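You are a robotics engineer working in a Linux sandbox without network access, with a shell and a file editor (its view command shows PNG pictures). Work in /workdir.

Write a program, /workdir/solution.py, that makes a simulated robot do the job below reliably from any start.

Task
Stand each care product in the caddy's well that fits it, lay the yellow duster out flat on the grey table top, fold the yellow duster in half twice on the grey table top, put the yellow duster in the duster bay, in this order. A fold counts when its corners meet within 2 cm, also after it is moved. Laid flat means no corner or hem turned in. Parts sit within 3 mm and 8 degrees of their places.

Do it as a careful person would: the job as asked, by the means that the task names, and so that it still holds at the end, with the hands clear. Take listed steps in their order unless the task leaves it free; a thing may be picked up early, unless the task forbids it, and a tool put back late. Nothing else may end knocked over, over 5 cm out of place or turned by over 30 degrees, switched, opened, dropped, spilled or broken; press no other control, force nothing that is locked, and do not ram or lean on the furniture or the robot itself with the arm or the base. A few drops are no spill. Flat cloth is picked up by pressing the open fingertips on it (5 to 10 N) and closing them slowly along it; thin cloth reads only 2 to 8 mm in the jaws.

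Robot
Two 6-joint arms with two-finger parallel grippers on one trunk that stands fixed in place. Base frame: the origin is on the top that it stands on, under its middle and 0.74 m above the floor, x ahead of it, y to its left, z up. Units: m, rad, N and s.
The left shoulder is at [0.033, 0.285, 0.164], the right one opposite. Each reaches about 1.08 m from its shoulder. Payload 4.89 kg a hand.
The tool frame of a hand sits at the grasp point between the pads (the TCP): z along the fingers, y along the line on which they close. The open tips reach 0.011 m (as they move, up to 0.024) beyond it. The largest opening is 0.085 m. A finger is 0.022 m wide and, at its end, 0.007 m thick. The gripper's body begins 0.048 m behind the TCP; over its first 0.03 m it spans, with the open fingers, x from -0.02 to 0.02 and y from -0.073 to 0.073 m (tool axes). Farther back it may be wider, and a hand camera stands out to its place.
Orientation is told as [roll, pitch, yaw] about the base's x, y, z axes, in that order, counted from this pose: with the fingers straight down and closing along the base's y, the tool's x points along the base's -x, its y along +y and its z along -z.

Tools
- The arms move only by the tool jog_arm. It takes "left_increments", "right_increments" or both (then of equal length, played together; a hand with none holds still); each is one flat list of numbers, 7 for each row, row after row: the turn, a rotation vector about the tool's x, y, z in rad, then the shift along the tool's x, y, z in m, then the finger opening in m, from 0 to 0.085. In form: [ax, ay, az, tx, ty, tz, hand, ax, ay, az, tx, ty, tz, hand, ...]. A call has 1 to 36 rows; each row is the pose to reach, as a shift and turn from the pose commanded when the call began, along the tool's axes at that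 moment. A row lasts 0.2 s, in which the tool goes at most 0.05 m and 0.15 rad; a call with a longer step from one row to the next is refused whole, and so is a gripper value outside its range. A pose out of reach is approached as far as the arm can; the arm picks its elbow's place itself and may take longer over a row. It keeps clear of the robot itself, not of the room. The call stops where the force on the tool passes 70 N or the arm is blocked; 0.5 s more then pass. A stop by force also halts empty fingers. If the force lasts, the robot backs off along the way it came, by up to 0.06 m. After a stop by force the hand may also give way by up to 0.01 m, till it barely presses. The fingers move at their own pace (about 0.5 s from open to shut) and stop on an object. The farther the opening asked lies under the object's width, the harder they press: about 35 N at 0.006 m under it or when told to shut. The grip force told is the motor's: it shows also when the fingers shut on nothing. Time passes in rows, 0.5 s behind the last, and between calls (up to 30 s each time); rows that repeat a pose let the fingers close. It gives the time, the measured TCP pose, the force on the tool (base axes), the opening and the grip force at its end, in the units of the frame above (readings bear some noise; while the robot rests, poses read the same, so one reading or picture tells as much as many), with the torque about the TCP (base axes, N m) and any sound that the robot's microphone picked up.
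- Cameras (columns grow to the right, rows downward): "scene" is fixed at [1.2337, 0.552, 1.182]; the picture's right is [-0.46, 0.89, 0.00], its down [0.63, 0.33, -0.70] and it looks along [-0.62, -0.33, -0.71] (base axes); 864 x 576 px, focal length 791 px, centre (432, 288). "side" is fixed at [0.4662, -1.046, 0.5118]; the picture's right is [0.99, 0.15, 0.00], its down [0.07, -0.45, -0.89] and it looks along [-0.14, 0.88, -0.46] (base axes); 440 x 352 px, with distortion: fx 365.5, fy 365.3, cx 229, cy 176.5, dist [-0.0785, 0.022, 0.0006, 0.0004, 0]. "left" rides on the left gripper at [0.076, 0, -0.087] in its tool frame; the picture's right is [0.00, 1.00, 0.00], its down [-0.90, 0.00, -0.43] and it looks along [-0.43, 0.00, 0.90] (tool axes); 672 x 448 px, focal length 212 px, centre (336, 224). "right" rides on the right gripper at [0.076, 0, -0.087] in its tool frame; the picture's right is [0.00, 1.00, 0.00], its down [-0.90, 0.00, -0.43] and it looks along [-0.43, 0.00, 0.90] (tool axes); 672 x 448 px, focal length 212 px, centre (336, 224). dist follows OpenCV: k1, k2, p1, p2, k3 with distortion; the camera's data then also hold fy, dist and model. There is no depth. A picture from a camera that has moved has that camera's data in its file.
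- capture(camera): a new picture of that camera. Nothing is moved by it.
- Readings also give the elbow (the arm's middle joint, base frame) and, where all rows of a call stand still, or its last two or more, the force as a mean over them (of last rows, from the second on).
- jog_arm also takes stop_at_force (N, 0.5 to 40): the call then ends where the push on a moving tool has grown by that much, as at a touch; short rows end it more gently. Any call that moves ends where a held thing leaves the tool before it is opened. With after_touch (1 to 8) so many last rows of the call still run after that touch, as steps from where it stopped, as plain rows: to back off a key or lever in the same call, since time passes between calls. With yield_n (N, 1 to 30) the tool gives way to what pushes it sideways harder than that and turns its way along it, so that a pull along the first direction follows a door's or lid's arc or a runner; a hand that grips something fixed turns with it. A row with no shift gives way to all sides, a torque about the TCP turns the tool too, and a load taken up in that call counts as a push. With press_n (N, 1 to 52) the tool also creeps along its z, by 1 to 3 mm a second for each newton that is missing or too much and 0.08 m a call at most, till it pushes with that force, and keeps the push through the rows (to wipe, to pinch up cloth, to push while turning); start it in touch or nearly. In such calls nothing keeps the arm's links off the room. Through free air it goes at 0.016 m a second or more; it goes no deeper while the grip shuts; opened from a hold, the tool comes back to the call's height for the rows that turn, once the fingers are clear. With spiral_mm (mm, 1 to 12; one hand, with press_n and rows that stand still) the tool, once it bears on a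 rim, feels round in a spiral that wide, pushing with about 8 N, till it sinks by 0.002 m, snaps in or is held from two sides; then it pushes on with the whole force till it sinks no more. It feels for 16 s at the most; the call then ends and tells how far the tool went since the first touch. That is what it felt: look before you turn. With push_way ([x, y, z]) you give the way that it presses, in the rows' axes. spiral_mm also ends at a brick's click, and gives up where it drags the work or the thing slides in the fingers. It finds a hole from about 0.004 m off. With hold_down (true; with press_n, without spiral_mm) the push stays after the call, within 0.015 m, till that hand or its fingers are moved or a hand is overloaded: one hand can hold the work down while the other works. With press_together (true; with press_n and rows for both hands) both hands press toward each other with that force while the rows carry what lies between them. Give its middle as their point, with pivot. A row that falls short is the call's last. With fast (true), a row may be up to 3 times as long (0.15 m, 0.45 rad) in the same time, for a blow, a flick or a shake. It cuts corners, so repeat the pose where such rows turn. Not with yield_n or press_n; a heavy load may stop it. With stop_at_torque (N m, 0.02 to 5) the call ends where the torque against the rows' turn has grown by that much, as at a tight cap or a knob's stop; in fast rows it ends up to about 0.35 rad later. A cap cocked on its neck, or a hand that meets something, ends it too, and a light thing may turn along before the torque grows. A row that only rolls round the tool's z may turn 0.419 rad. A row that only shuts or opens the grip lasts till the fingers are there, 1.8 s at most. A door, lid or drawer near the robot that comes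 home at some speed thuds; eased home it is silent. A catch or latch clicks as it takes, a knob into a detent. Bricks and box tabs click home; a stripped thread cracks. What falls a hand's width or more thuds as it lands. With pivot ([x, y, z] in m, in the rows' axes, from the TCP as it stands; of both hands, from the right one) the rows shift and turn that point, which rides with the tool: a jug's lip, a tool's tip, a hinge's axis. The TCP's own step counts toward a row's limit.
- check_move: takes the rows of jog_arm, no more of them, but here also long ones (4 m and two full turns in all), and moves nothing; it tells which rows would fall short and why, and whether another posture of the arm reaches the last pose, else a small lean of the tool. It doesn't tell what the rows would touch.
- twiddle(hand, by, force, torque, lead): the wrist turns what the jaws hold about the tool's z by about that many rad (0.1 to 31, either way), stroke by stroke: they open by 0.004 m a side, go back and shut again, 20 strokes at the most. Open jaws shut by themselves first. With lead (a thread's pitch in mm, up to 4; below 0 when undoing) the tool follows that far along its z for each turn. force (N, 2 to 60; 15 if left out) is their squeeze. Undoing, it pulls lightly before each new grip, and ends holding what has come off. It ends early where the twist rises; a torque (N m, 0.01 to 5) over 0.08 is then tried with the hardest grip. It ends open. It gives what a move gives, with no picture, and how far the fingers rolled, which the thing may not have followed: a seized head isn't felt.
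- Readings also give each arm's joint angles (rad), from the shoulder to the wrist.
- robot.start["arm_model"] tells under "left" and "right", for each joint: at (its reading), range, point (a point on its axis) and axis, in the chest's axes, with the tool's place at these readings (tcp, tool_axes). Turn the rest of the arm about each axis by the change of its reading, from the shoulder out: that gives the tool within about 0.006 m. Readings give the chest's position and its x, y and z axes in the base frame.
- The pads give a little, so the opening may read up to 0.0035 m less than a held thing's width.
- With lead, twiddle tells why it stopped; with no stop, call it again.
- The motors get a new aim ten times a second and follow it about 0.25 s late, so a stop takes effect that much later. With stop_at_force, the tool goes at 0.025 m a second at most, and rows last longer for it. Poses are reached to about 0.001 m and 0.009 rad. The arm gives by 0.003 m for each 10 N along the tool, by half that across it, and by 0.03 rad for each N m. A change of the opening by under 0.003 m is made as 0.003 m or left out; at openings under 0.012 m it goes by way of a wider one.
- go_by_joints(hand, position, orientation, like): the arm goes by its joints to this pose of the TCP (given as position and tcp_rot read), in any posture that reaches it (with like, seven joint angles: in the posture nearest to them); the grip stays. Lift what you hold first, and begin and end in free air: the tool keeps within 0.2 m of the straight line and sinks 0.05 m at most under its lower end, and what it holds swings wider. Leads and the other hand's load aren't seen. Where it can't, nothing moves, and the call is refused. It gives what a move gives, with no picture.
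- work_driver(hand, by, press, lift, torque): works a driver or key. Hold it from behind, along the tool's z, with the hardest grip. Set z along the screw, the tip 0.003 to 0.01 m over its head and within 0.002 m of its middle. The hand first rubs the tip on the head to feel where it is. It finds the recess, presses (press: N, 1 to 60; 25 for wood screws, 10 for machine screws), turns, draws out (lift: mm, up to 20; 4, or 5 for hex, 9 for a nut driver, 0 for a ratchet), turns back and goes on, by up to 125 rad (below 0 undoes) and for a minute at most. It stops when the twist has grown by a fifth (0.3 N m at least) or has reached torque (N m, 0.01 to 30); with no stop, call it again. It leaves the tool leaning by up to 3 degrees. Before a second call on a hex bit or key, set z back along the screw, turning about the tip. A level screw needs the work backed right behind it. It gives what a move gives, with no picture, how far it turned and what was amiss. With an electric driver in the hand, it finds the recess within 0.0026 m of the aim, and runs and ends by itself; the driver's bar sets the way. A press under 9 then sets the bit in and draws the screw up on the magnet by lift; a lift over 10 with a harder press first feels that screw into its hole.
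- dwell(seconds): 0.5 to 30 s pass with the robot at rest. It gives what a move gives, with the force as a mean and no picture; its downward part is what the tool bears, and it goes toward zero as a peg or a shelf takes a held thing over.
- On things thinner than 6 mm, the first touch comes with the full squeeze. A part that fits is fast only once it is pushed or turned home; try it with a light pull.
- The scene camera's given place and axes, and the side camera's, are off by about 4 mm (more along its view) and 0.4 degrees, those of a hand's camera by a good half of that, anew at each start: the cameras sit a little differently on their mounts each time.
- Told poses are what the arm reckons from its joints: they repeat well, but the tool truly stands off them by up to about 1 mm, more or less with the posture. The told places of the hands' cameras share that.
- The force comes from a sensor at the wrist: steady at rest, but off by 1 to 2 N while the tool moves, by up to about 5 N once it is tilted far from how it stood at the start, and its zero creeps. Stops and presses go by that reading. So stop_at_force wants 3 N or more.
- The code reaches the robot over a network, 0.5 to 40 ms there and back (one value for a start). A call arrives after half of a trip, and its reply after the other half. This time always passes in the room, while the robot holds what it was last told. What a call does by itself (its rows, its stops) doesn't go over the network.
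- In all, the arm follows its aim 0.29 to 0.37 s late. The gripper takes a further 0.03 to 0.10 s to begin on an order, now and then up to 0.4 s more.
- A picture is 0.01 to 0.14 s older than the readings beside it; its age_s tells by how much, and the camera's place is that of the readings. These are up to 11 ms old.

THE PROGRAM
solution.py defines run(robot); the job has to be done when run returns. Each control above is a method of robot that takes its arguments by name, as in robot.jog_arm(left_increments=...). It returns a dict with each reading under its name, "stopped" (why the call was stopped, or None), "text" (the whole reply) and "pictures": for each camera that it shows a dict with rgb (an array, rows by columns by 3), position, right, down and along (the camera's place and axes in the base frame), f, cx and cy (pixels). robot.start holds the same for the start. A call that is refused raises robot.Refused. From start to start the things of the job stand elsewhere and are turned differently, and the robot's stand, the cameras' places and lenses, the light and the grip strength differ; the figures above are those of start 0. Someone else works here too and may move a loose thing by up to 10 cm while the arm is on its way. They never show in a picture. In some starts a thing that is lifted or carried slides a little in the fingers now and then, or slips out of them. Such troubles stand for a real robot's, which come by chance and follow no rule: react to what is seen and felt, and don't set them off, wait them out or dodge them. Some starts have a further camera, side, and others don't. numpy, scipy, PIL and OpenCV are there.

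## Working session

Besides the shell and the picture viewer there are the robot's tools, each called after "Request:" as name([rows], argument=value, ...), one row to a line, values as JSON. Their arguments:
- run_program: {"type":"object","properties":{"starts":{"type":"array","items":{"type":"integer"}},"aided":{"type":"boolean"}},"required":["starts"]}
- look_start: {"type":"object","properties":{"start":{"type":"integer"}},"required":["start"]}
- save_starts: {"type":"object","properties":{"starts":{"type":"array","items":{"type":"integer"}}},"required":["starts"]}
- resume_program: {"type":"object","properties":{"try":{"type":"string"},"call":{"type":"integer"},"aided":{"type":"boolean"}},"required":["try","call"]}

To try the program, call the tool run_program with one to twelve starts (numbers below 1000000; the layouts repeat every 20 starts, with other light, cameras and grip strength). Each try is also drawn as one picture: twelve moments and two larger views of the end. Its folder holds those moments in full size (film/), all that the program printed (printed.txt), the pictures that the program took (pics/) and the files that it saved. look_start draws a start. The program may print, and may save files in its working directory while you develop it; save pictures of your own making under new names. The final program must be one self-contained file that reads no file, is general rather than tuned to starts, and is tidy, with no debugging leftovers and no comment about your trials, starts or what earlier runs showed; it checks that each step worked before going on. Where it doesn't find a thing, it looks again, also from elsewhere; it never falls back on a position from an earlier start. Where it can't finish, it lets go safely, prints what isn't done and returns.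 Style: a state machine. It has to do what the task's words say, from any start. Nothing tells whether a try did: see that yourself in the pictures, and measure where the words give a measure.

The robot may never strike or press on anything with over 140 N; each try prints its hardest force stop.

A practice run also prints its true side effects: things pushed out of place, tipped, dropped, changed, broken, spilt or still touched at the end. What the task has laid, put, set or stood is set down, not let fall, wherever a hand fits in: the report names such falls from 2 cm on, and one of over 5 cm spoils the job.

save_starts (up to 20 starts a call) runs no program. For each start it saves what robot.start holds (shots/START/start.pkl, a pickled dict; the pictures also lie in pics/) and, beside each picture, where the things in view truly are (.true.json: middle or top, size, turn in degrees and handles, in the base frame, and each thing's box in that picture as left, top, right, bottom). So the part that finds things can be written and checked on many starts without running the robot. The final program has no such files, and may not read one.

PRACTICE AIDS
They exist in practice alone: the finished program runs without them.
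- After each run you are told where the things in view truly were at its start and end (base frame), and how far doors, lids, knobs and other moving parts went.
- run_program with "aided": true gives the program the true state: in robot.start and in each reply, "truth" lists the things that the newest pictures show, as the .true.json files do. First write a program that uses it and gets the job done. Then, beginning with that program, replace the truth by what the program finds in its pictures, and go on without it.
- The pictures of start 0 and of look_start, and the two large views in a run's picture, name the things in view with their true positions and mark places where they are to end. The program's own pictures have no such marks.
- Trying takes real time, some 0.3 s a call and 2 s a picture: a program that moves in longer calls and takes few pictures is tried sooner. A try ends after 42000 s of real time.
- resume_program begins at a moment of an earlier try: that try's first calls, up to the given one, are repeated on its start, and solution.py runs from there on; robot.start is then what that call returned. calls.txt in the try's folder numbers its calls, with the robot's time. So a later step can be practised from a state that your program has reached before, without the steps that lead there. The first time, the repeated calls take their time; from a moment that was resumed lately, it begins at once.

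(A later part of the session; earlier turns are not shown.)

```bash
cd /workdir; ls; wc -l src/* exp/*; cat build.sh
```

```text
__pycache__
build.sh
caps.py
close.py
corners.py
exp
lint.py
looks.py
old
pics
runs
seq.py
shots
show.py
solution.py
src
start0
tools.py
v
vt.py
     68 src/00_head.py
    149 src/10_arms.py
    238 src/20_things.py
    191 src/30_motion.py
     93 src/40_pictures.py
    127 src/42_fit.py
    122 src/43_products.py
    142 src/44_outline.py
    121 src/50_plan.py
    174 src/55_pinch.py
    144 src/60_scene.py
    289 src/70_stock.py
    270 src/80_duster.py
     76 src/90_job.py
     59 exp/base0.py
     79 exp/c1.py
    213 exp/c2.py
     23 exp/cdev.py
     82 exp/dev.py
     21 exp/e1.py
     31 exp/e2.py
     77 exp/e3.py
     11 exp/f1.py
     27 exp/f2.py
      6 exp/m1.py
      8 exp/m2.py
     15 exp/mk_states.py
     33 exp/mock.py
      2 exp/mounts.pkl
     29 exp/res.py
   4117 exp/states_008.pkl
     10 exp/stow2.py
     39 exp/t_cadgeo.py
     12 exp/t_cal.py
     26 exp/t_cloth.py
     18 exp/t_col.py
     12 exp/t_f2.py
     12 exp/t_find.py
     28 exp/t_fitpairs.py
     11 exp/t_flat.py
     27 exp/t_held.py
     16 exp/t_hue.py
     22 exp/t_lying.py
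      7 exp/t_pairs.py
     26 exp/t_plan.py
     34 exp/t_prof.py
     26 exp/t_two.py
     19 exp/t_ways.py
     37 exp/v8.py
   7419 total
#!/bin/bash
cat src/[0-9]*.py "$@" > solution.py; python3 -m py_compile solution.py
```

```bash
cd /workdir; cat src/00_head* src/10_arms* src/20_things* src/30_motion*
```

```text
"""Stand seven care products in their wells, then spread, fold and stow a duster.

The job is a state machine (class Job, at the end). Below it lie a model of the
two arms, a motion layer, and the picture analysis for caddy, products and cloth.

A pose is the array [x, y, z, yaw, pitch, roll] of a hand's grasp point in the
base frame. Its yaw is not wrapped: it stays within half a turn of the arm's
heading, so that a straight line between two poses never winds up the wrist.
"""
import itertools
import math
import time
from collections import Counter, deque
from dataclasses import dataclass, replace
from enum import Enum, auto
from functools import cached_property

import cv2
import numpy as np
from scipy import ndimage
from scipy.spatial.transform import Rotation

HANDS = ("left", "right")
OTHER = {"left": "right", "right": "left"}
UP = np.array([0.0, 0.0, 1.0])
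OPEN = 0.085


class Trouble(Exception):
    """A step has not worked; the state machine decides how to go on."""


def norm(v):
    return np.linalg.norm(v, axis=-1)


def unit(v):
    v = np.asarray(v, float)
    return v / np.maximum(norm(v), 1e-9)[..., None]


def dot(a, b):
    return (a * b).sum(-1)


def wrap(angle, period=2 * math.pi):
    return (angle + period / 2) % period - period / 2


def bearing(v):
    v = np.asarray(v)
    return np.arctan2(v[..., 1], v[..., 0])


def direction(angle):
    return np.stack([np.cos(angle), np.sin(angle)], -1)


def across(v):
    """The plane vector v turned left by a right angle."""
    return np.stack([-v[..., 1], v[..., 0]], -1)


def at_height(xy, z):
    xy = np.asarray(xy, float)[..., :2]
    return np.concatenate([xy, np.broadcast_to(z, xy.shape[:-1])[..., None]], -1)


# ---------------------------------------------------------------- the arms

UPPER_ARM, FOREARM, WRIST_LINK, TOOL_LENGTH = 0.425, 0.392, 0.1, 0.242
SHOULDER_SIDE, FOREARM_SIDE, WRIST_SIDE = 0.138, 0.007, 0.134
WRIST_TURN = 2.95
FINGERS_DOWN = np.diag([-1.0, 1.0, -1.0])
MAST = [((0.0, 0.0, 0.03), (-0.02, 0.0, 0.09), 3, 0.048),
        ((-0.02, 0.0, 0.10), (-0.24, 0.0, 1.0), 24, 0.030)]


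def make_pose(place, yaw=0.0, pitch=0.0, roll=0.0):
    place = np.asarray(place, float)
    parts = np.broadcast_arrays(place[..., 0], place[..., 1], place[..., 2], yaw, pitch, roll)
    return np.stack(parts, -1)


def moved(pose, shift=(0.0, 0.0, 0.0), z=None):
    pose = np.array(pose, float)
    pose[..., :len(shift)] += shift
    if z is not None:
        pose[..., 2] = z
    return pose


def tool_axes(pose):
    pose = np.asarray(pose, float)
    turn = Rotation.from_euler("ZYX", pose.reshape(-1, 6)[:, 3:]).as_matrix()
    return (turn @ FINGERS_DOWN).reshape(pose.shape[:-1] + (3, 3))


def tip_length(opening):
    """How far the fingertips reach beyond the grasp point."""
    return math.sqrt(0.0571 ** 2 - (opening / 2 - 0.0049) ** 2) - 0.0325


def strung(links):
    """Balls (centres, radii) along links given as (start, end, count, radius)."""
    centres = [np.linspace(a, b, n, axis=-2) for a, b, n, _ in links]
    radii = [np.full(n, r) for _, _, n, r in links]
    return np.concatenate(centres, -2), np.concatenate(radii)


def joined(*balls):
    return np.concatenate([c for c, _ in balls], -2), np.concatenate([r for _, r in balls])


def ball_gap(a, b):
    """The least distance between two sets of balls."""
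    (p, r), (q, s) = a, b
    square = dot(p, p)[..., None] + dot(q, q)[..., None, :] - 2 * p @ np.swapaxes(q, -1, -2)
    return (np.sqrt(np.maximum(square, 0)) - r[:, None] - s).min((-1, -2))


def carried(balls, pose):
    """Balls given in the tool frame, with the tool at this pose."""
    return pose[..., None, :3] + balls[0] @ np.swapaxes(tool_axes(pose), -1, -2), balls[1]


def bottom(balls):
    return (balls[0][..., 2] - balls[1]).min(-1)


def finger_balls(opening):
    """Both fingers with their links, in the tool frame."""
    half, tip = opening / 2, tip_length(opening)
    knuckle = (0.055 + 0.008 * opening / OPEN, -0.063 - 0.024 * opening / OPEN)
    links = []
    for x, y in itertools.product((-1, 1), repeat=2):
        pad, joint = y * (half + 0.0035), (0.007 * x, y * (half + 0.024), tip - 0.051)
        links += [((0.007 * x, pad, tip - 0.004), (0.007 * x, pad, tip - 0.034), 4, 0.005),
                  ((0.007 * x, y * (half + 0.010), tip - 0.040), joint, 2, 0.009),
                  (joint, (0.007 * x, y * knuckle[0], knuckle[1]), 3, 0.011),
                  ((0.013 * x, y * (half + 0.008), tip - 0.046), (0.013 * x, y * 0.014, -0.075), 3, 0.008)]
    return strung(links)


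PALM = strung([((0, -0.028, -0.068), (0, 0.028, -0.068), 3, 0.021),
               ((0, 0, -0.105), (0, 0, -0.20), 4, 0.042),
               ((-0.046, -0.01, -0.092), (-0.046, 0.01, -0.092), 2, 0.022),
               ((0.055, 0, -0.108), (0.080, 0, -0.094), 2, 0.020)])


class Arm:
    """Closed-form kinematics of one arm, elbow up, for one pose or many."""

    def __init__(self, start, hand):
        self.foot = np.add(start["chest position"], start["arm_model"][hand]["point"][0])
        self.inward = -1.0 if hand == "left" else 1.0

    def heading(self, pose):
        wrist = pose[..., :3] - TOOL_LENGTH * tool_axes(pose)[..., 2] - self.foot
        side = np.arcsin(WRIST_SIDE / np.maximum(norm(wrist[..., :2]), WRIST_SIDE))
        return bearing(wrist) - self.inward * side

    def unwound(self, pose):
        pose = np.array(pose, float)
        heading = self.heading(pose)
        pose[..., 3] = heading + wrap(pose[..., 3] - heading)
        return pose

    def body(self, pose, opening):
        """The arm's parts as balls, and the slack (m) left to its reach and joints."""
        pose = np.asarray(pose, float)
        axes, heading = tool_axes(pose), self.heading(pose)
        fingers = axes[..., 2]
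        ahead = at_height(direction(heading), 0.0)
        side = self.inward * np.cross(UP, ahead)
        link = unit(np.cross(fingers, self.inward * side))
        wrist = pose[..., :3] - TOOL_LENGTH * fingers
        bend = wrist - WRIST_LINK * link
        out, high = dot(bend - self.foot, ahead), bend[..., 2] - self.foot[2]
        span = np.hypot(out, high)
        cosine = (UPPER_ARM ** 2 + span ** 2 - FOREARM ** 2) / (2 * UPPER_ARM * np.maximum(span, 1e-3))
        lean = np.arctan2(out, high) - np.arccos(np.clip(cosine, -1, 1))
        foot = np.broadcast_to(self.foot, ahead.shape)
        elbow = foot + UPPER_ARM * (np.sin(lean)[..., None] * ahead + np.cos(lean)[..., None] * UP)
        end = bend - (WRIST_SIDE - FOREARM_SIDE) * side
        slack = np.minimum.reduce([
            UPPER_ARM + FOREARM - 0.006 - span, span - 0.14, 0.2 * (lean + 1.55),
            norm((wrist - self.foot)[..., :2]) - WRIST_SIDE - 0.015,
            0.2 * (WRIST_TURN - np.abs(pose[..., 3] - heading))])
        return {
            "slack": slack,
            "fingers": carried(finger_balls(opening), pose),
            "palm": carried(PALM, pose),
            "wrist": strung([(wrist, wrist - 0.02 * fingers, 2, 0.046),
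                             (wrist, bend - 0.02 * link, 4, 0.044),
                             (bend, end - 0.02 * side, 4, 0.044)]),
            "forearm": strung([(end, elbow + FOREARM_SIDE * side, 10, 0.047)]),
            "trunk": strung([(foot - 0.15 * UP, foot - 0.11 * UP, 2, 0.076),
                             (foot - 0.06 * UP, foot + 0.02 * UP, 3, 0.064),
                             (foot, foot + 0.165 * side, 5, 0.064),
                             (foot + SHOULDER_SIDE * side, elbow + SHOULDER_SIDE * side, 11, 0.056),
                             (elbow, elbow + 0.165 * side, 4, 0.064)]),
        }


def whole(body):
    return joined(*(body[part] for part in ("fingers", "palm", "wrist", "forearm", "trunk")))


def own_gap(body):
    """The room that an arm keeps from its limits, from itself, from the mast and from the table."""
    hand = joined(body["fingers"], body["palm"])
    return np.minimum.reduce([body["slack"] + 0.02, ball_gap(joined(hand, body["wrist"]), body["trunk"]),
                              ball_gap(hand, body["forearm"]), ball_gap(whole(body), strung(MAST)),
                              bottom(body["fingers"]) + 0.04, bottom(joined(body["palm"], body["wrist"])) + 0.005])


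# ---------------------------------------------------------------- the things


@dataclass
class Wire:
    """Points on a solid's edges, each with its tangent and the normals of the two faces there.

    An edge that is not sharp shows only where it is part of the silhouette.
    """
    points: np.ndarray
    tangents: np.ndarray
    faces: np.ndarray
    sharp: np.ndarray

    @classmethod
    def of(cls, pieces):
        pieces = [np.broadcast_arrays(*(np.asarray(part, float) for part in piece)) for piece in pieces]
        points, tangents, first, second, sharp = map(np.concatenate, zip(*pieces))
        return cls(points, tangents, np.array([first, second]), sharp[:, 0] > 0)

    def shown(self, eyes):
        first, second = (eyes @ faces.T > dot(faces, self.points) for faces in self.faces)
        return (first != second) | (first & self.sharp)


def line(a, b, first, second, sharp=True, step=0.004):
    """A straight piece of a wire."""
    a, b = np.asarray(a, float), np.asarray(b, float)
    count = max(1, round(norm(b - a) / step))
    return a + (np.arange(count)[:, None] + 0.5) / count * (b - a), (b - a) / count, first, second, sharp


def ring(middle, radius, square, first, second, sharp=True, step=0.004):
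    """A round or square piece of a wire; its two faces are given as (outward, upward)."""
    count = 4 * max(3, round(radius * math.pi / 2 / step))
    share = (np.arange(count) + 0.5) / count
    out = at_height(direction((np.floor(4 * share) / 4 if square else share) * 2 * math.pi), 0.0)
    along = np.cross(UP, out)
    points = middle + radius * (out + square * along * (8 * share[:, None] % 2 - 1))
    tangents = along * radius * (8 if square else 2 * math.pi) / count
    return points, tangents, first[0] * out + first[1] * UP, second[0] * out + second[1] * UP, sharp


@dataclass(frozen=True)
class Kind:
    """A product. Its profile lists (height, radius, colour from there on) in mm from the foot up."""
    name: str
    grip_height: float
    well: tuple
    well_radius: float
    profile: tuple
    square: bool = False

    @cached_property
    def outline(self):
        return np.array([row[:2] for row in self.profile]) / 1000

    @property
    def height(self):
        return self.outline[-1, 0]

    @property
    def radius(self):
        return self.outline[:, 1].max()

    @property
    def width(self):
        return 2 * float(np.interp(self.grip_height, *self.outline.T))

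    @cached_property
    def faces(self):
        """The normals (outward, upward) of the bottom, of each band and of the top."""
        rise, widening = unit(np.diff(self.outline, axis=0)).T
        return np.vstack([(0, -1), np.column_stack([rise, -widening]), (0, 1)])

    @cached_property
    def wire(self):
        colours = [row[2] for row in self.profile]
        pieces = []
        for i, (height, radius) in enumerate(self.outline):
            sharp = i + 1 == len(colours) or (i > 0 and colours[i] != colours[i - 1])
            pieces.append(ring(height * UP, radius, self.square, *self.faces[i:i + 2], sharp))
        half = math.pi / (4 if self.square else 20)
        for (low, r0), (top, r1), (out, up) in zip(self.outline, self.outline[1:], self.faces[1:]):
            for angle in np.arange(half, 2 * math.pi, 2 * half) if top - low > 0.004 else ():
                spoke = direction(angle) * (math.sqrt(2) if self.square else 1.0)
                sides = [at_height(out * direction(angle + turn), up) for turn in (-half, half)]
                pieces.append(line(at_height(r0 * spoke, low), at_height(r1 * spoke, top), *sides, False, 0.007))
        return Wire.of(pieces)

    @cached_property
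    def skin(self):
        """Patches of the surface: places, normals scaled by their share of their colour, colour numbers."""
        rows = []
        edges = np.vstack([self.outline, (self.height, 0.0)])
        for a, b, face, (_, _, colour) in zip(edges, edges[1:], self.faces[1:], self.profile):
            count = round(norm(b - a) / 0.012 + 0.2)
            for share, angle in itertools.product((np.arange(count) + 0.5) / max(count, 1), range(8)):
                height, radius = a + share * (b - a)
                out = direction(math.pi / 2 * (angle // 2) if self.square else math.pi / 4 * angle)
                area = norm(b - a) / count * radius
                rows.append([*radius * out, height, *area * face[0] * out, area * face[1], list(COLOURS).index(colour)])
        points, normals, colours = np.split(np.array(rows), [3, 6], 1)
        colours = colours[:, 0].astype(int)
        return points, normals / np.bincount(colours, norm(normals))[colours, None], colours


# Middle and spread of log(red / green), log(blue / green) and log(green), with the table's grey as white.
COLOURS = {
    "gold": ((0.2, -0.6, 0.0), (0.13, 0.25, 0.7)),
    "sage": ((-0.11, -0.03, -0.45), (0.06, 0.09, 0.5)),
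    "steel": ((0.0, 0.02, 0.0), (0.08, 0.08, 0.8)),
    "amber": ((0.33, -0.52, -0.4), (0.1, 0.16, 0.65)),
    "blue": ((-0.22, 0.44, -0.7), (0.2, 0.2, 0.8)),
    "white": ((0.0, 0.0, 0.1), (0.07, 0.07, 0.55)),
    "red": ((0.95, -0.05, -1.05), (0.33, 0.16, 0.6)),
    "brown": ((0.45, -0.5, -0.95), (0.17, 0.33, 0.5)),
    "black": ((0.04, 0.0, -1.1), (0.1, 0.1, 0.6)),
    "beech": ((0.19, -0.3, -0.4), (0.08, 0.11, 0.5)),
    "bristle": ((0.07, -0.19, 0.0), (0.08, 0.09, 0.7)),
}
KINDS = (
    Kind("beeswax tin", 0.038, (0.023, 0.0), 0.0285,
         ((0, 26.5, "gold"), (1, 27.7, "gold"), (40.5, 28.1, "gold"), (43, 26.3, "gold"))),
    Kind("paint pot", 0.047, (-0.026, 0.077), 0.024,
         ((0, 21.2, "sage"), (2.5, 23, "sage"), (51, 23.2, "steel"), (59, 23.3, "steel"))),
    Kind("filler stick", 0.047, (0.033, 0.074), 0.0096,
         ((0, 7.9, "amber"), (1, 8.9, "amber"), (59, 8.9, "amber"), (60, 7.9, "amber")), square=True),
    Kind("scratch pen", 0.060, (-0.038, 0.020), 0.009,
         ((0, 7, "blue"), (1.5, 8.2, "blue"), (73, 8.3, "blue"), (75, 7, "blue"))),
    Kind("glue bottle", 0.046, (0.031, -0.0738), 0.0155,
         ((0, 13.8, "white"), (1.8, 15.1, "white"), (54.5, 15.1, "white"), (63, 7.8, "red"),
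          (72, 7.7, "red"), (88, 2.8, "red"))),
    Kind("oil bottle", 0.064, (-0.029, -0.0798), 0.0195,
         ((0, 17.3, "brown"), (1.5, 18.7, "brown"), (74.5, 18.8, "brown"), (88.4, 12, "black"),
          (102, 12.2, "black"), (105, 11.5, "black"))),
    Kind("wax brush", 0.068, (-0.037, -0.025), 0.0115,
         ((0, 9.6, "beech"), (1, 10.9, "beech"), (59, 11.2, "steel"), (77.5, 11.5, "bristle"),
          (98, 12.3, "bristle"), (106, 9, "bristle"))),
)
BLOCK_HALF, BLOCK_TOP, WELL_FLOOR = (0.06, 0.11), 0.0275, 0.006
BAY_MIDDLE, BAY_HALF, BAY_FLOOR = (0.162, 0.0), (0.102, 0.104), 0.006
WALL, WALL_TOP = 0.006, 0.0345


def turned_axes(yaw, tilt=0.0):
    return tool_axes(make_pose((0, 0, 0), yaw, tilt)) @ FINGERS_DOWN


def box_distance(*beyond):
    beyond = np.stack(beyond, -1)
    return norm(np.maximum(beyond, 0)) + np.minimum(beyond.max(-1), 0)


@dataclass
class Product:
    """Where a product is: the middle of its foot, and the yaw and tilt of its axis."""
    kind: Kind
    origin: np.ndarray
    yaw: float = 0.0
    tilt: float = 0.0

    @cached_property
    def axes(self):
        return turned_axes(self.yaw, self.tilt)

    @property
    def wire(self):
        return self.kind.wire

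    @property
    def upright(self):
        return abs(self.tilt) < 0.3

    @property
    def middle(self):
        return self.point(self.kind.height / 2)

    def point(self, height):
        return self.origin + height * self.axes[..., 2]

    def distance(self, points):
        local = (points - self.origin) @ self.axes
        out = np.abs(local[..., :2]).max(-1) if self.kind.square else norm(local[..., :2])
        high = local[..., 2]
        return box_distance(out - np.interp(high, *self.kind.outline.T), np.maximum(high - self.kind.height, -high))


def caddy_wire():
    (back, side), front = BLOCK_HALF, BAY_MIDDLE[0] + BAY_HALF[0]
    x, y = np.eye(3)[:2]
    pieces = [ring((*kind.well, BLOCK_TOP), kind.well_radius, kind.square, (0, 1), (-1, 0)) for kind in KINDS]
    for z, flat in ((BLOCK_TOP, UP), (0.0, -UP)):
        pieces.append(line((-back, -side, z), (-back, side, z), flat, -x))
        pieces += [line((-back, s * side, z), (back, s * side, z), flat, s * y) for s in (-1, 1)]
    for z, flat, inset in ((WALL_TOP, UP, 0.0), (0.0, -UP, 0.0), (WALL_TOP, UP, WALL)):
        out, end, half = (-1 if inset else 1), front + WALL - inset, side - inset
        pieces.append(line((end, -half, z), (end, half, z), flat, out * x, step=0.008))
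        pieces += [line((back, s * half, z), (end, s * half, z), flat, out * s * y, step=0.008) for s in (-1, 1)]
    return Wire.of(pieces)


@dataclass
class Caddy:
    """The caddy's frame: on the table under the middle of its block of wells, x towards the bay."""
    origin: np.ndarray
    yaw: float
    wire = caddy_wire()

    @cached_property
    def axes(self):
        return turned_axes(self.yaw)

    def to_base(self, points):
        return self.origin + np.asarray(points) @ self.axes.T

    def seat(self, kind):
        return Product(kind, self.to_base([*kind.well, WELL_FLOOR]), self.yaw)

    def distance(self, points):
        x, y, z = np.moveaxis((points - self.origin) @ self.axes, -1, 0)
        block = box_distance(np.abs(x) - BLOCK_HALF[0], np.abs(y) - BLOCK_HALF[1], z - BLOCK_TOP)
        bay = box_distance(np.abs(x - BAY_MIDDLE[0]) - BAY_HALF[0], np.abs(y) - BAY_HALF[1])
        return np.minimum(block, box_distance(np.abs(bay - WALL / 2) - WALL / 2, z - WALL_TOP))

    def footprint(self, points):
        """How far points lie outside the caddy, seen from above."""
        x, y, _ = np.moveaxis((at_height(points, 0.0) - self.origin) @ self.axes, -1, 0)
        front = BAY_MIDDLE[0] + BAY_HALF[0] + WALL
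        return box_distance(np.maximum(x - front, -BLOCK_HALF[0] - x), np.abs(y) - BLOCK_HALF[1])


def room_gap(balls, things):
    centres, radii = balls
    gaps = [(thing.distance(centres) - radii).min(-1) for thing in things]
    return np.minimum.reduce(gaps + [np.full(centres.shape[:-2], 1.0)])


# ---------------------------------------------------------------- moving

ROWS_PER_CALL, ROW_SHIFT, ROW_TURN = 36, 0.045, 0.135
OWN_MARGIN, ARMS_MARGIN = 0.012, 0.02
GIVE_PER_NEWTON = 0.0003
PARKING = {"left": make_pose([[0.50, 0.50, 0.40]]),
           "right": make_pose([[0.50, -0.50, 0.40], [0.53, -0.42, 0.40], [0.56, -0.34, 0.40], [0.58, -0.26, 0.40]])}


def row_count(a, b, step=ROW_SHIFT):
    turn = Rotation.from_matrix(tool_axes(a).T @ tool_axes(b)).magnitude()
    turn = max(turn, norm(b[3:] - a[3:]))
    return max(1, math.ceil(norm(b[:3] - a[:3]) / step - 1e-6), math.ceil(turn / ROW_TURN))


def traced(poses, step=ROW_SHIFT):
    """All rows along straight lines through these poses, the first included."""
    lines = [np.linspace(a, b, row_count(a, b, step) + 1)[1:] for a, b in zip(poses, poses[1:])]
    return np.concatenate([np.asarray(poses[:1], float)] + lines)


class Hands:
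    """Drives the two hands and keeps track of what they were told."""

    def __init__(self, robot):
        self.robot = robot
        self.arm = {hand: Arm(robot.start, hand) for hand in HANDS}
        self.reading = dict(robot.start)
        self.aim = {hand: self.pose(hand) for hand in HANDS}
        self.opening = {hand: min(self.width(hand), OPEN) for hand in HANDS}
        self.parked = {hand: PARKING[hand][0] for hand in HANDS}
        self.load = dict.fromkeys(HANDS)
        self.out_of_reach = []

    def pose(self, hand):
        roll, pitch, yaw = self.reading[f"{hand}_tcp_rot"]
        return self.arm[hand].unwound(make_pose(self.reading[f"{hand}_position"], yaw, pitch, roll))

    def width(self, hand):
        return self.reading[f"{hand}_width"]

    def body(self, hand, pose=None):
        return self.arm[hand].body(self.aim[hand] if pose is None else pose, self.opening[hand])

    def call(self, name, **arguments):
        try:
            reply = getattr(self.robot, name)(**arguments)
        except self.robot.Refused as refusal:
            raise Trouble(f"{name} was refused: {refusal}") from refusal
        self.reading.update(reply)
        return reply

    def increments(self, hand, poses, openings):
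        axes = tool_axes(self.aim[hand])
        turns = Rotation.from_matrix(axes.T @ tool_axes(poses)).as_rotvec()
        shifts = (poses[:, :3] - self.aim[hand][:3]) @ axes
        return np.column_stack([turns, shifts, np.clip(openings, 0, OPEN)]).ravel().tolist()

    def play(self, rows, openings=None, **options):
        """Play rows of poses for one hand or both; tells why they stopped, or None."""
        count = len(next(iter(rows.values())))
        openings = {hand: np.broadcast_to((openings or {}).get(hand, self.opening[hand]), count)
                    for hand in rows}
        for first in range(0, count, ROWS_PER_CALL):
            part = slice(first, first + ROWS_PER_CALL)
            lists = {f"{hand}_increments": self.increments(hand, np.asarray(poses[part]), openings[hand][part])
                     for hand, poses in rows.items()}
            stopped = self.call("jog_arm", **lists, **options)["stopped"]
            for hand, poses in rows.items():
                self.aim[hand], self.opening[hand] = np.array(poses[part][-1]), float(openings[hand][part][-1])
                self.follow(hand, 0.0 if stopped or "press_n" in options else 0.006)
                push = options.get("press_n", 0.0) * tool_axes(self.aim[hand]) @ options.get("push_way", UP)
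                self.aim[hand][:3] += GIVE_PER_NEWTON * push
            if stopped:
                return stopped
        return None

    def follow(self, hand, tolerance):
        """Take the aim from the readings where the rows no longer tell it."""
        pose = self.pose(hand)
        if norm(pose[3:] - self.aim[hand][3:]) > 0.03:
            self.aim[hand] = pose
        elif norm(pose[:3] - self.aim[hand][:3]) >= tolerance:
            self.aim[hand][:3] = pose[:3]

    def move(self, paths, step=ROW_SHIFT, openings=None, **options):
        """Go through lists of poses, the hands in step; tells why it stopped, or None."""
        paths = {hand: [self.aim[hand], *np.reshape(path, (-1, 6))] for hand, path in paths.items()}
        rows = {hand: [] for hand in paths}
        for leg in range(1, max(map(len, paths.values()))):
            ends = {hand: (path[min(leg, len(path)) - 1], path[min(leg, len(path) - 1)])
                    for hand, path in paths.items()}
            count = max(row_count(a, b, step) for a, b in ends.values())
            for hand, (a, b) in ends.items():
                rows[hand] += list(np.linspace(a, b, count + 1)[1:])
        return self.play(rows, openings, **options)

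    def go(self, paths, step=ROW_SHIFT, openings=None):
        """A move through free air, which has to arrive."""
        stopped = self.move(paths, step, openings)
        if stopped:
            raise Trouble(stopped)
        for hand, path in paths.items():
            goal = np.reshape(path, (-1, 6))[-1]
            if norm(self.pose(hand)[:3] - goal[:3]) > 0.012 or norm(self.pose(hand)[3:] - goal[3:]) > 0.06:
                self.out_of_reach.append((hand, goal))
                raise Trouble(f"the {hand} hand fell short")

    def grip(self, openings):
        return self.play({hand: [self.aim[hand]] for hand in openings}, openings)

    def rise(self, height):
        """Draw each hand that is lower straight up to this height."""
        for hand in HANDS:
            if self.aim[hand][2] < height - 0.005:
                self.move({hand: moved(self.aim[hand], z=height)})

    def reachable(self, hand, poses):
        """Which poses are not like one that this hand has fallen short of."""
        fine = np.ones(poses.shape[:-1], bool)
        for goal in (goal for tried, goal in self.out_of_reach if tried == hand):
            off = poses - goal
            fine &= (norm(off[..., :3]) > 0.04) | (np.abs(off[..., 3]) > 0.45) | (norm(off[..., 4:]) > 0.12)
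        return fine

    def gap(self, hand, poses, opening, things, other=None):
        """The room that each pose leaves; below zero it must not be used."""
        body = self.arm[hand].body(poses, opening)
        balls = whole(body)
        gaps = [own_gap(body) - OWN_MARGIN, room_gap(balls, things),
                ball_gap(balls, whole(self.body(OTHER[hand], other))) - ARMS_MARGIN]
        if self.load[hand] is not None:
            gaps.append(room_gap(carried(self.load[hand], poses), things))
        return np.minimum.reduce(gaps)

    def route(self, hand, goal, things, lowest=0.0):
        """The shortest of a few simple ways to a pose that keeps clear, or None."""
        start, ways = self.aim[hand], [[goal]]
        for z in (0.0, 0.16, 0.22, 0.32, 0.42):
            z = max(z, start[2], goal[2], lowest)
            first, last = moved(start, z=z), moved(goal, z=z)
            ways.append([first, last, goal])
            for x, share in itertools.product((0.36, 0.48), (0.15, 0.5, 0.85)):
                via = first + share * (last - first)
                via[0] = max(via[0], x)
                ways += [[via, goal], [first, via, last, goal]]
        ends = self.gap(hand, np.array([start, goal]), self.opening[hand], things)
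        for way in sorted(ways, key=lambda way: len(traced([start] + way))):
            poses = traced([start] + way, 0.02)
            travelled = np.minimum(norm(poses[:, :2] - start[:2]), norm(poses[:, :2] - goal[:2]))
            needed = np.minimum(0.012, min(ends[0], max(ends[1], 0.0)) - 0.001 + 0.3 * travelled)
            if poses[travelled > 0.001, 2].min(initial=1.0) >= lowest - 1e-6:
                if (self.gap(hand, poses, self.opening[hand], things) >= needed).all():
                    return way
        return None

    def travel(self, hand, goal, things, opening=None, lowest=0.0):
        goal = self.arm[hand].unwound(goal)
        way = self.route(hand, goal, things, lowest)
        if way is None:
            self.out_of_reach.append((hand, goal))
            raise Trouble(f"no clear way for the {hand} hand")
        self.go({hand: way}, openings=None if opening is None else {hand: opening})

    def choose_parking(self, things):
        for hand, poses in PARKING.items():
            gaps = room_gap(whole(self.body(hand, poses)), things)
            self.parked[hand] = poses[np.argmax(np.minimum(gaps, 0.015))]

    def arrange(self, goals, things, openings=None, lowest=0.0):
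        """Bring the hands to these poses and park a hand that has none: together if that is clear, else in turn."""
        goals = {hand: self.arm[hand].unwound(goals.get(hand, self.parked[hand])) for hand in HANDS}
        openings = {hand: (openings or {}).get(hand, OPEN) for hand in HANDS}
        count = max(row_count(self.aim[hand], goals[hand], 0.02) for hand in HANDS)
        lines = {hand: np.linspace(self.aim[hand], goals[hand], count + 1) for hand in HANDS}
        gaps = [self.gap(hand, lines[hand], max(openings[hand], self.opening[hand]), things, lines[OTHER[hand]])
                for hand in HANDS]
        if np.min(gaps) > 0.008 and min(line[:, 2].min() for line in lines.values()) >= lowest:
            self.go(goals, openings=openings)
            return
        waiting = [hand for hand in HANDS if norm(self.aim[hand] - goals[hand]) > 0.005]
        if len(waiting) == 2 and all(self.route(hand, goals[hand], things, lowest) is None for hand in HANDS):
            for hand in sorted(HANDS, key=lambda hand: self.route(hand, self.parked[hand], things, lowest) is None):
                self.travel(hand, self.parked[hand], things, lowest=lowest)
        waiting.sort(key=lambda hand: (self.route(hand, goals[hand], things, lowest) is None, -goals[hand][2]))
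        for hand in waiting:
            self.travel(hand, goals[hand], things, openings[hand], lowest)
        if any(abs(openings[hand] - self.opening[hand]) > 0.002 for hand in HANDS):
            self.grip(openings)
```

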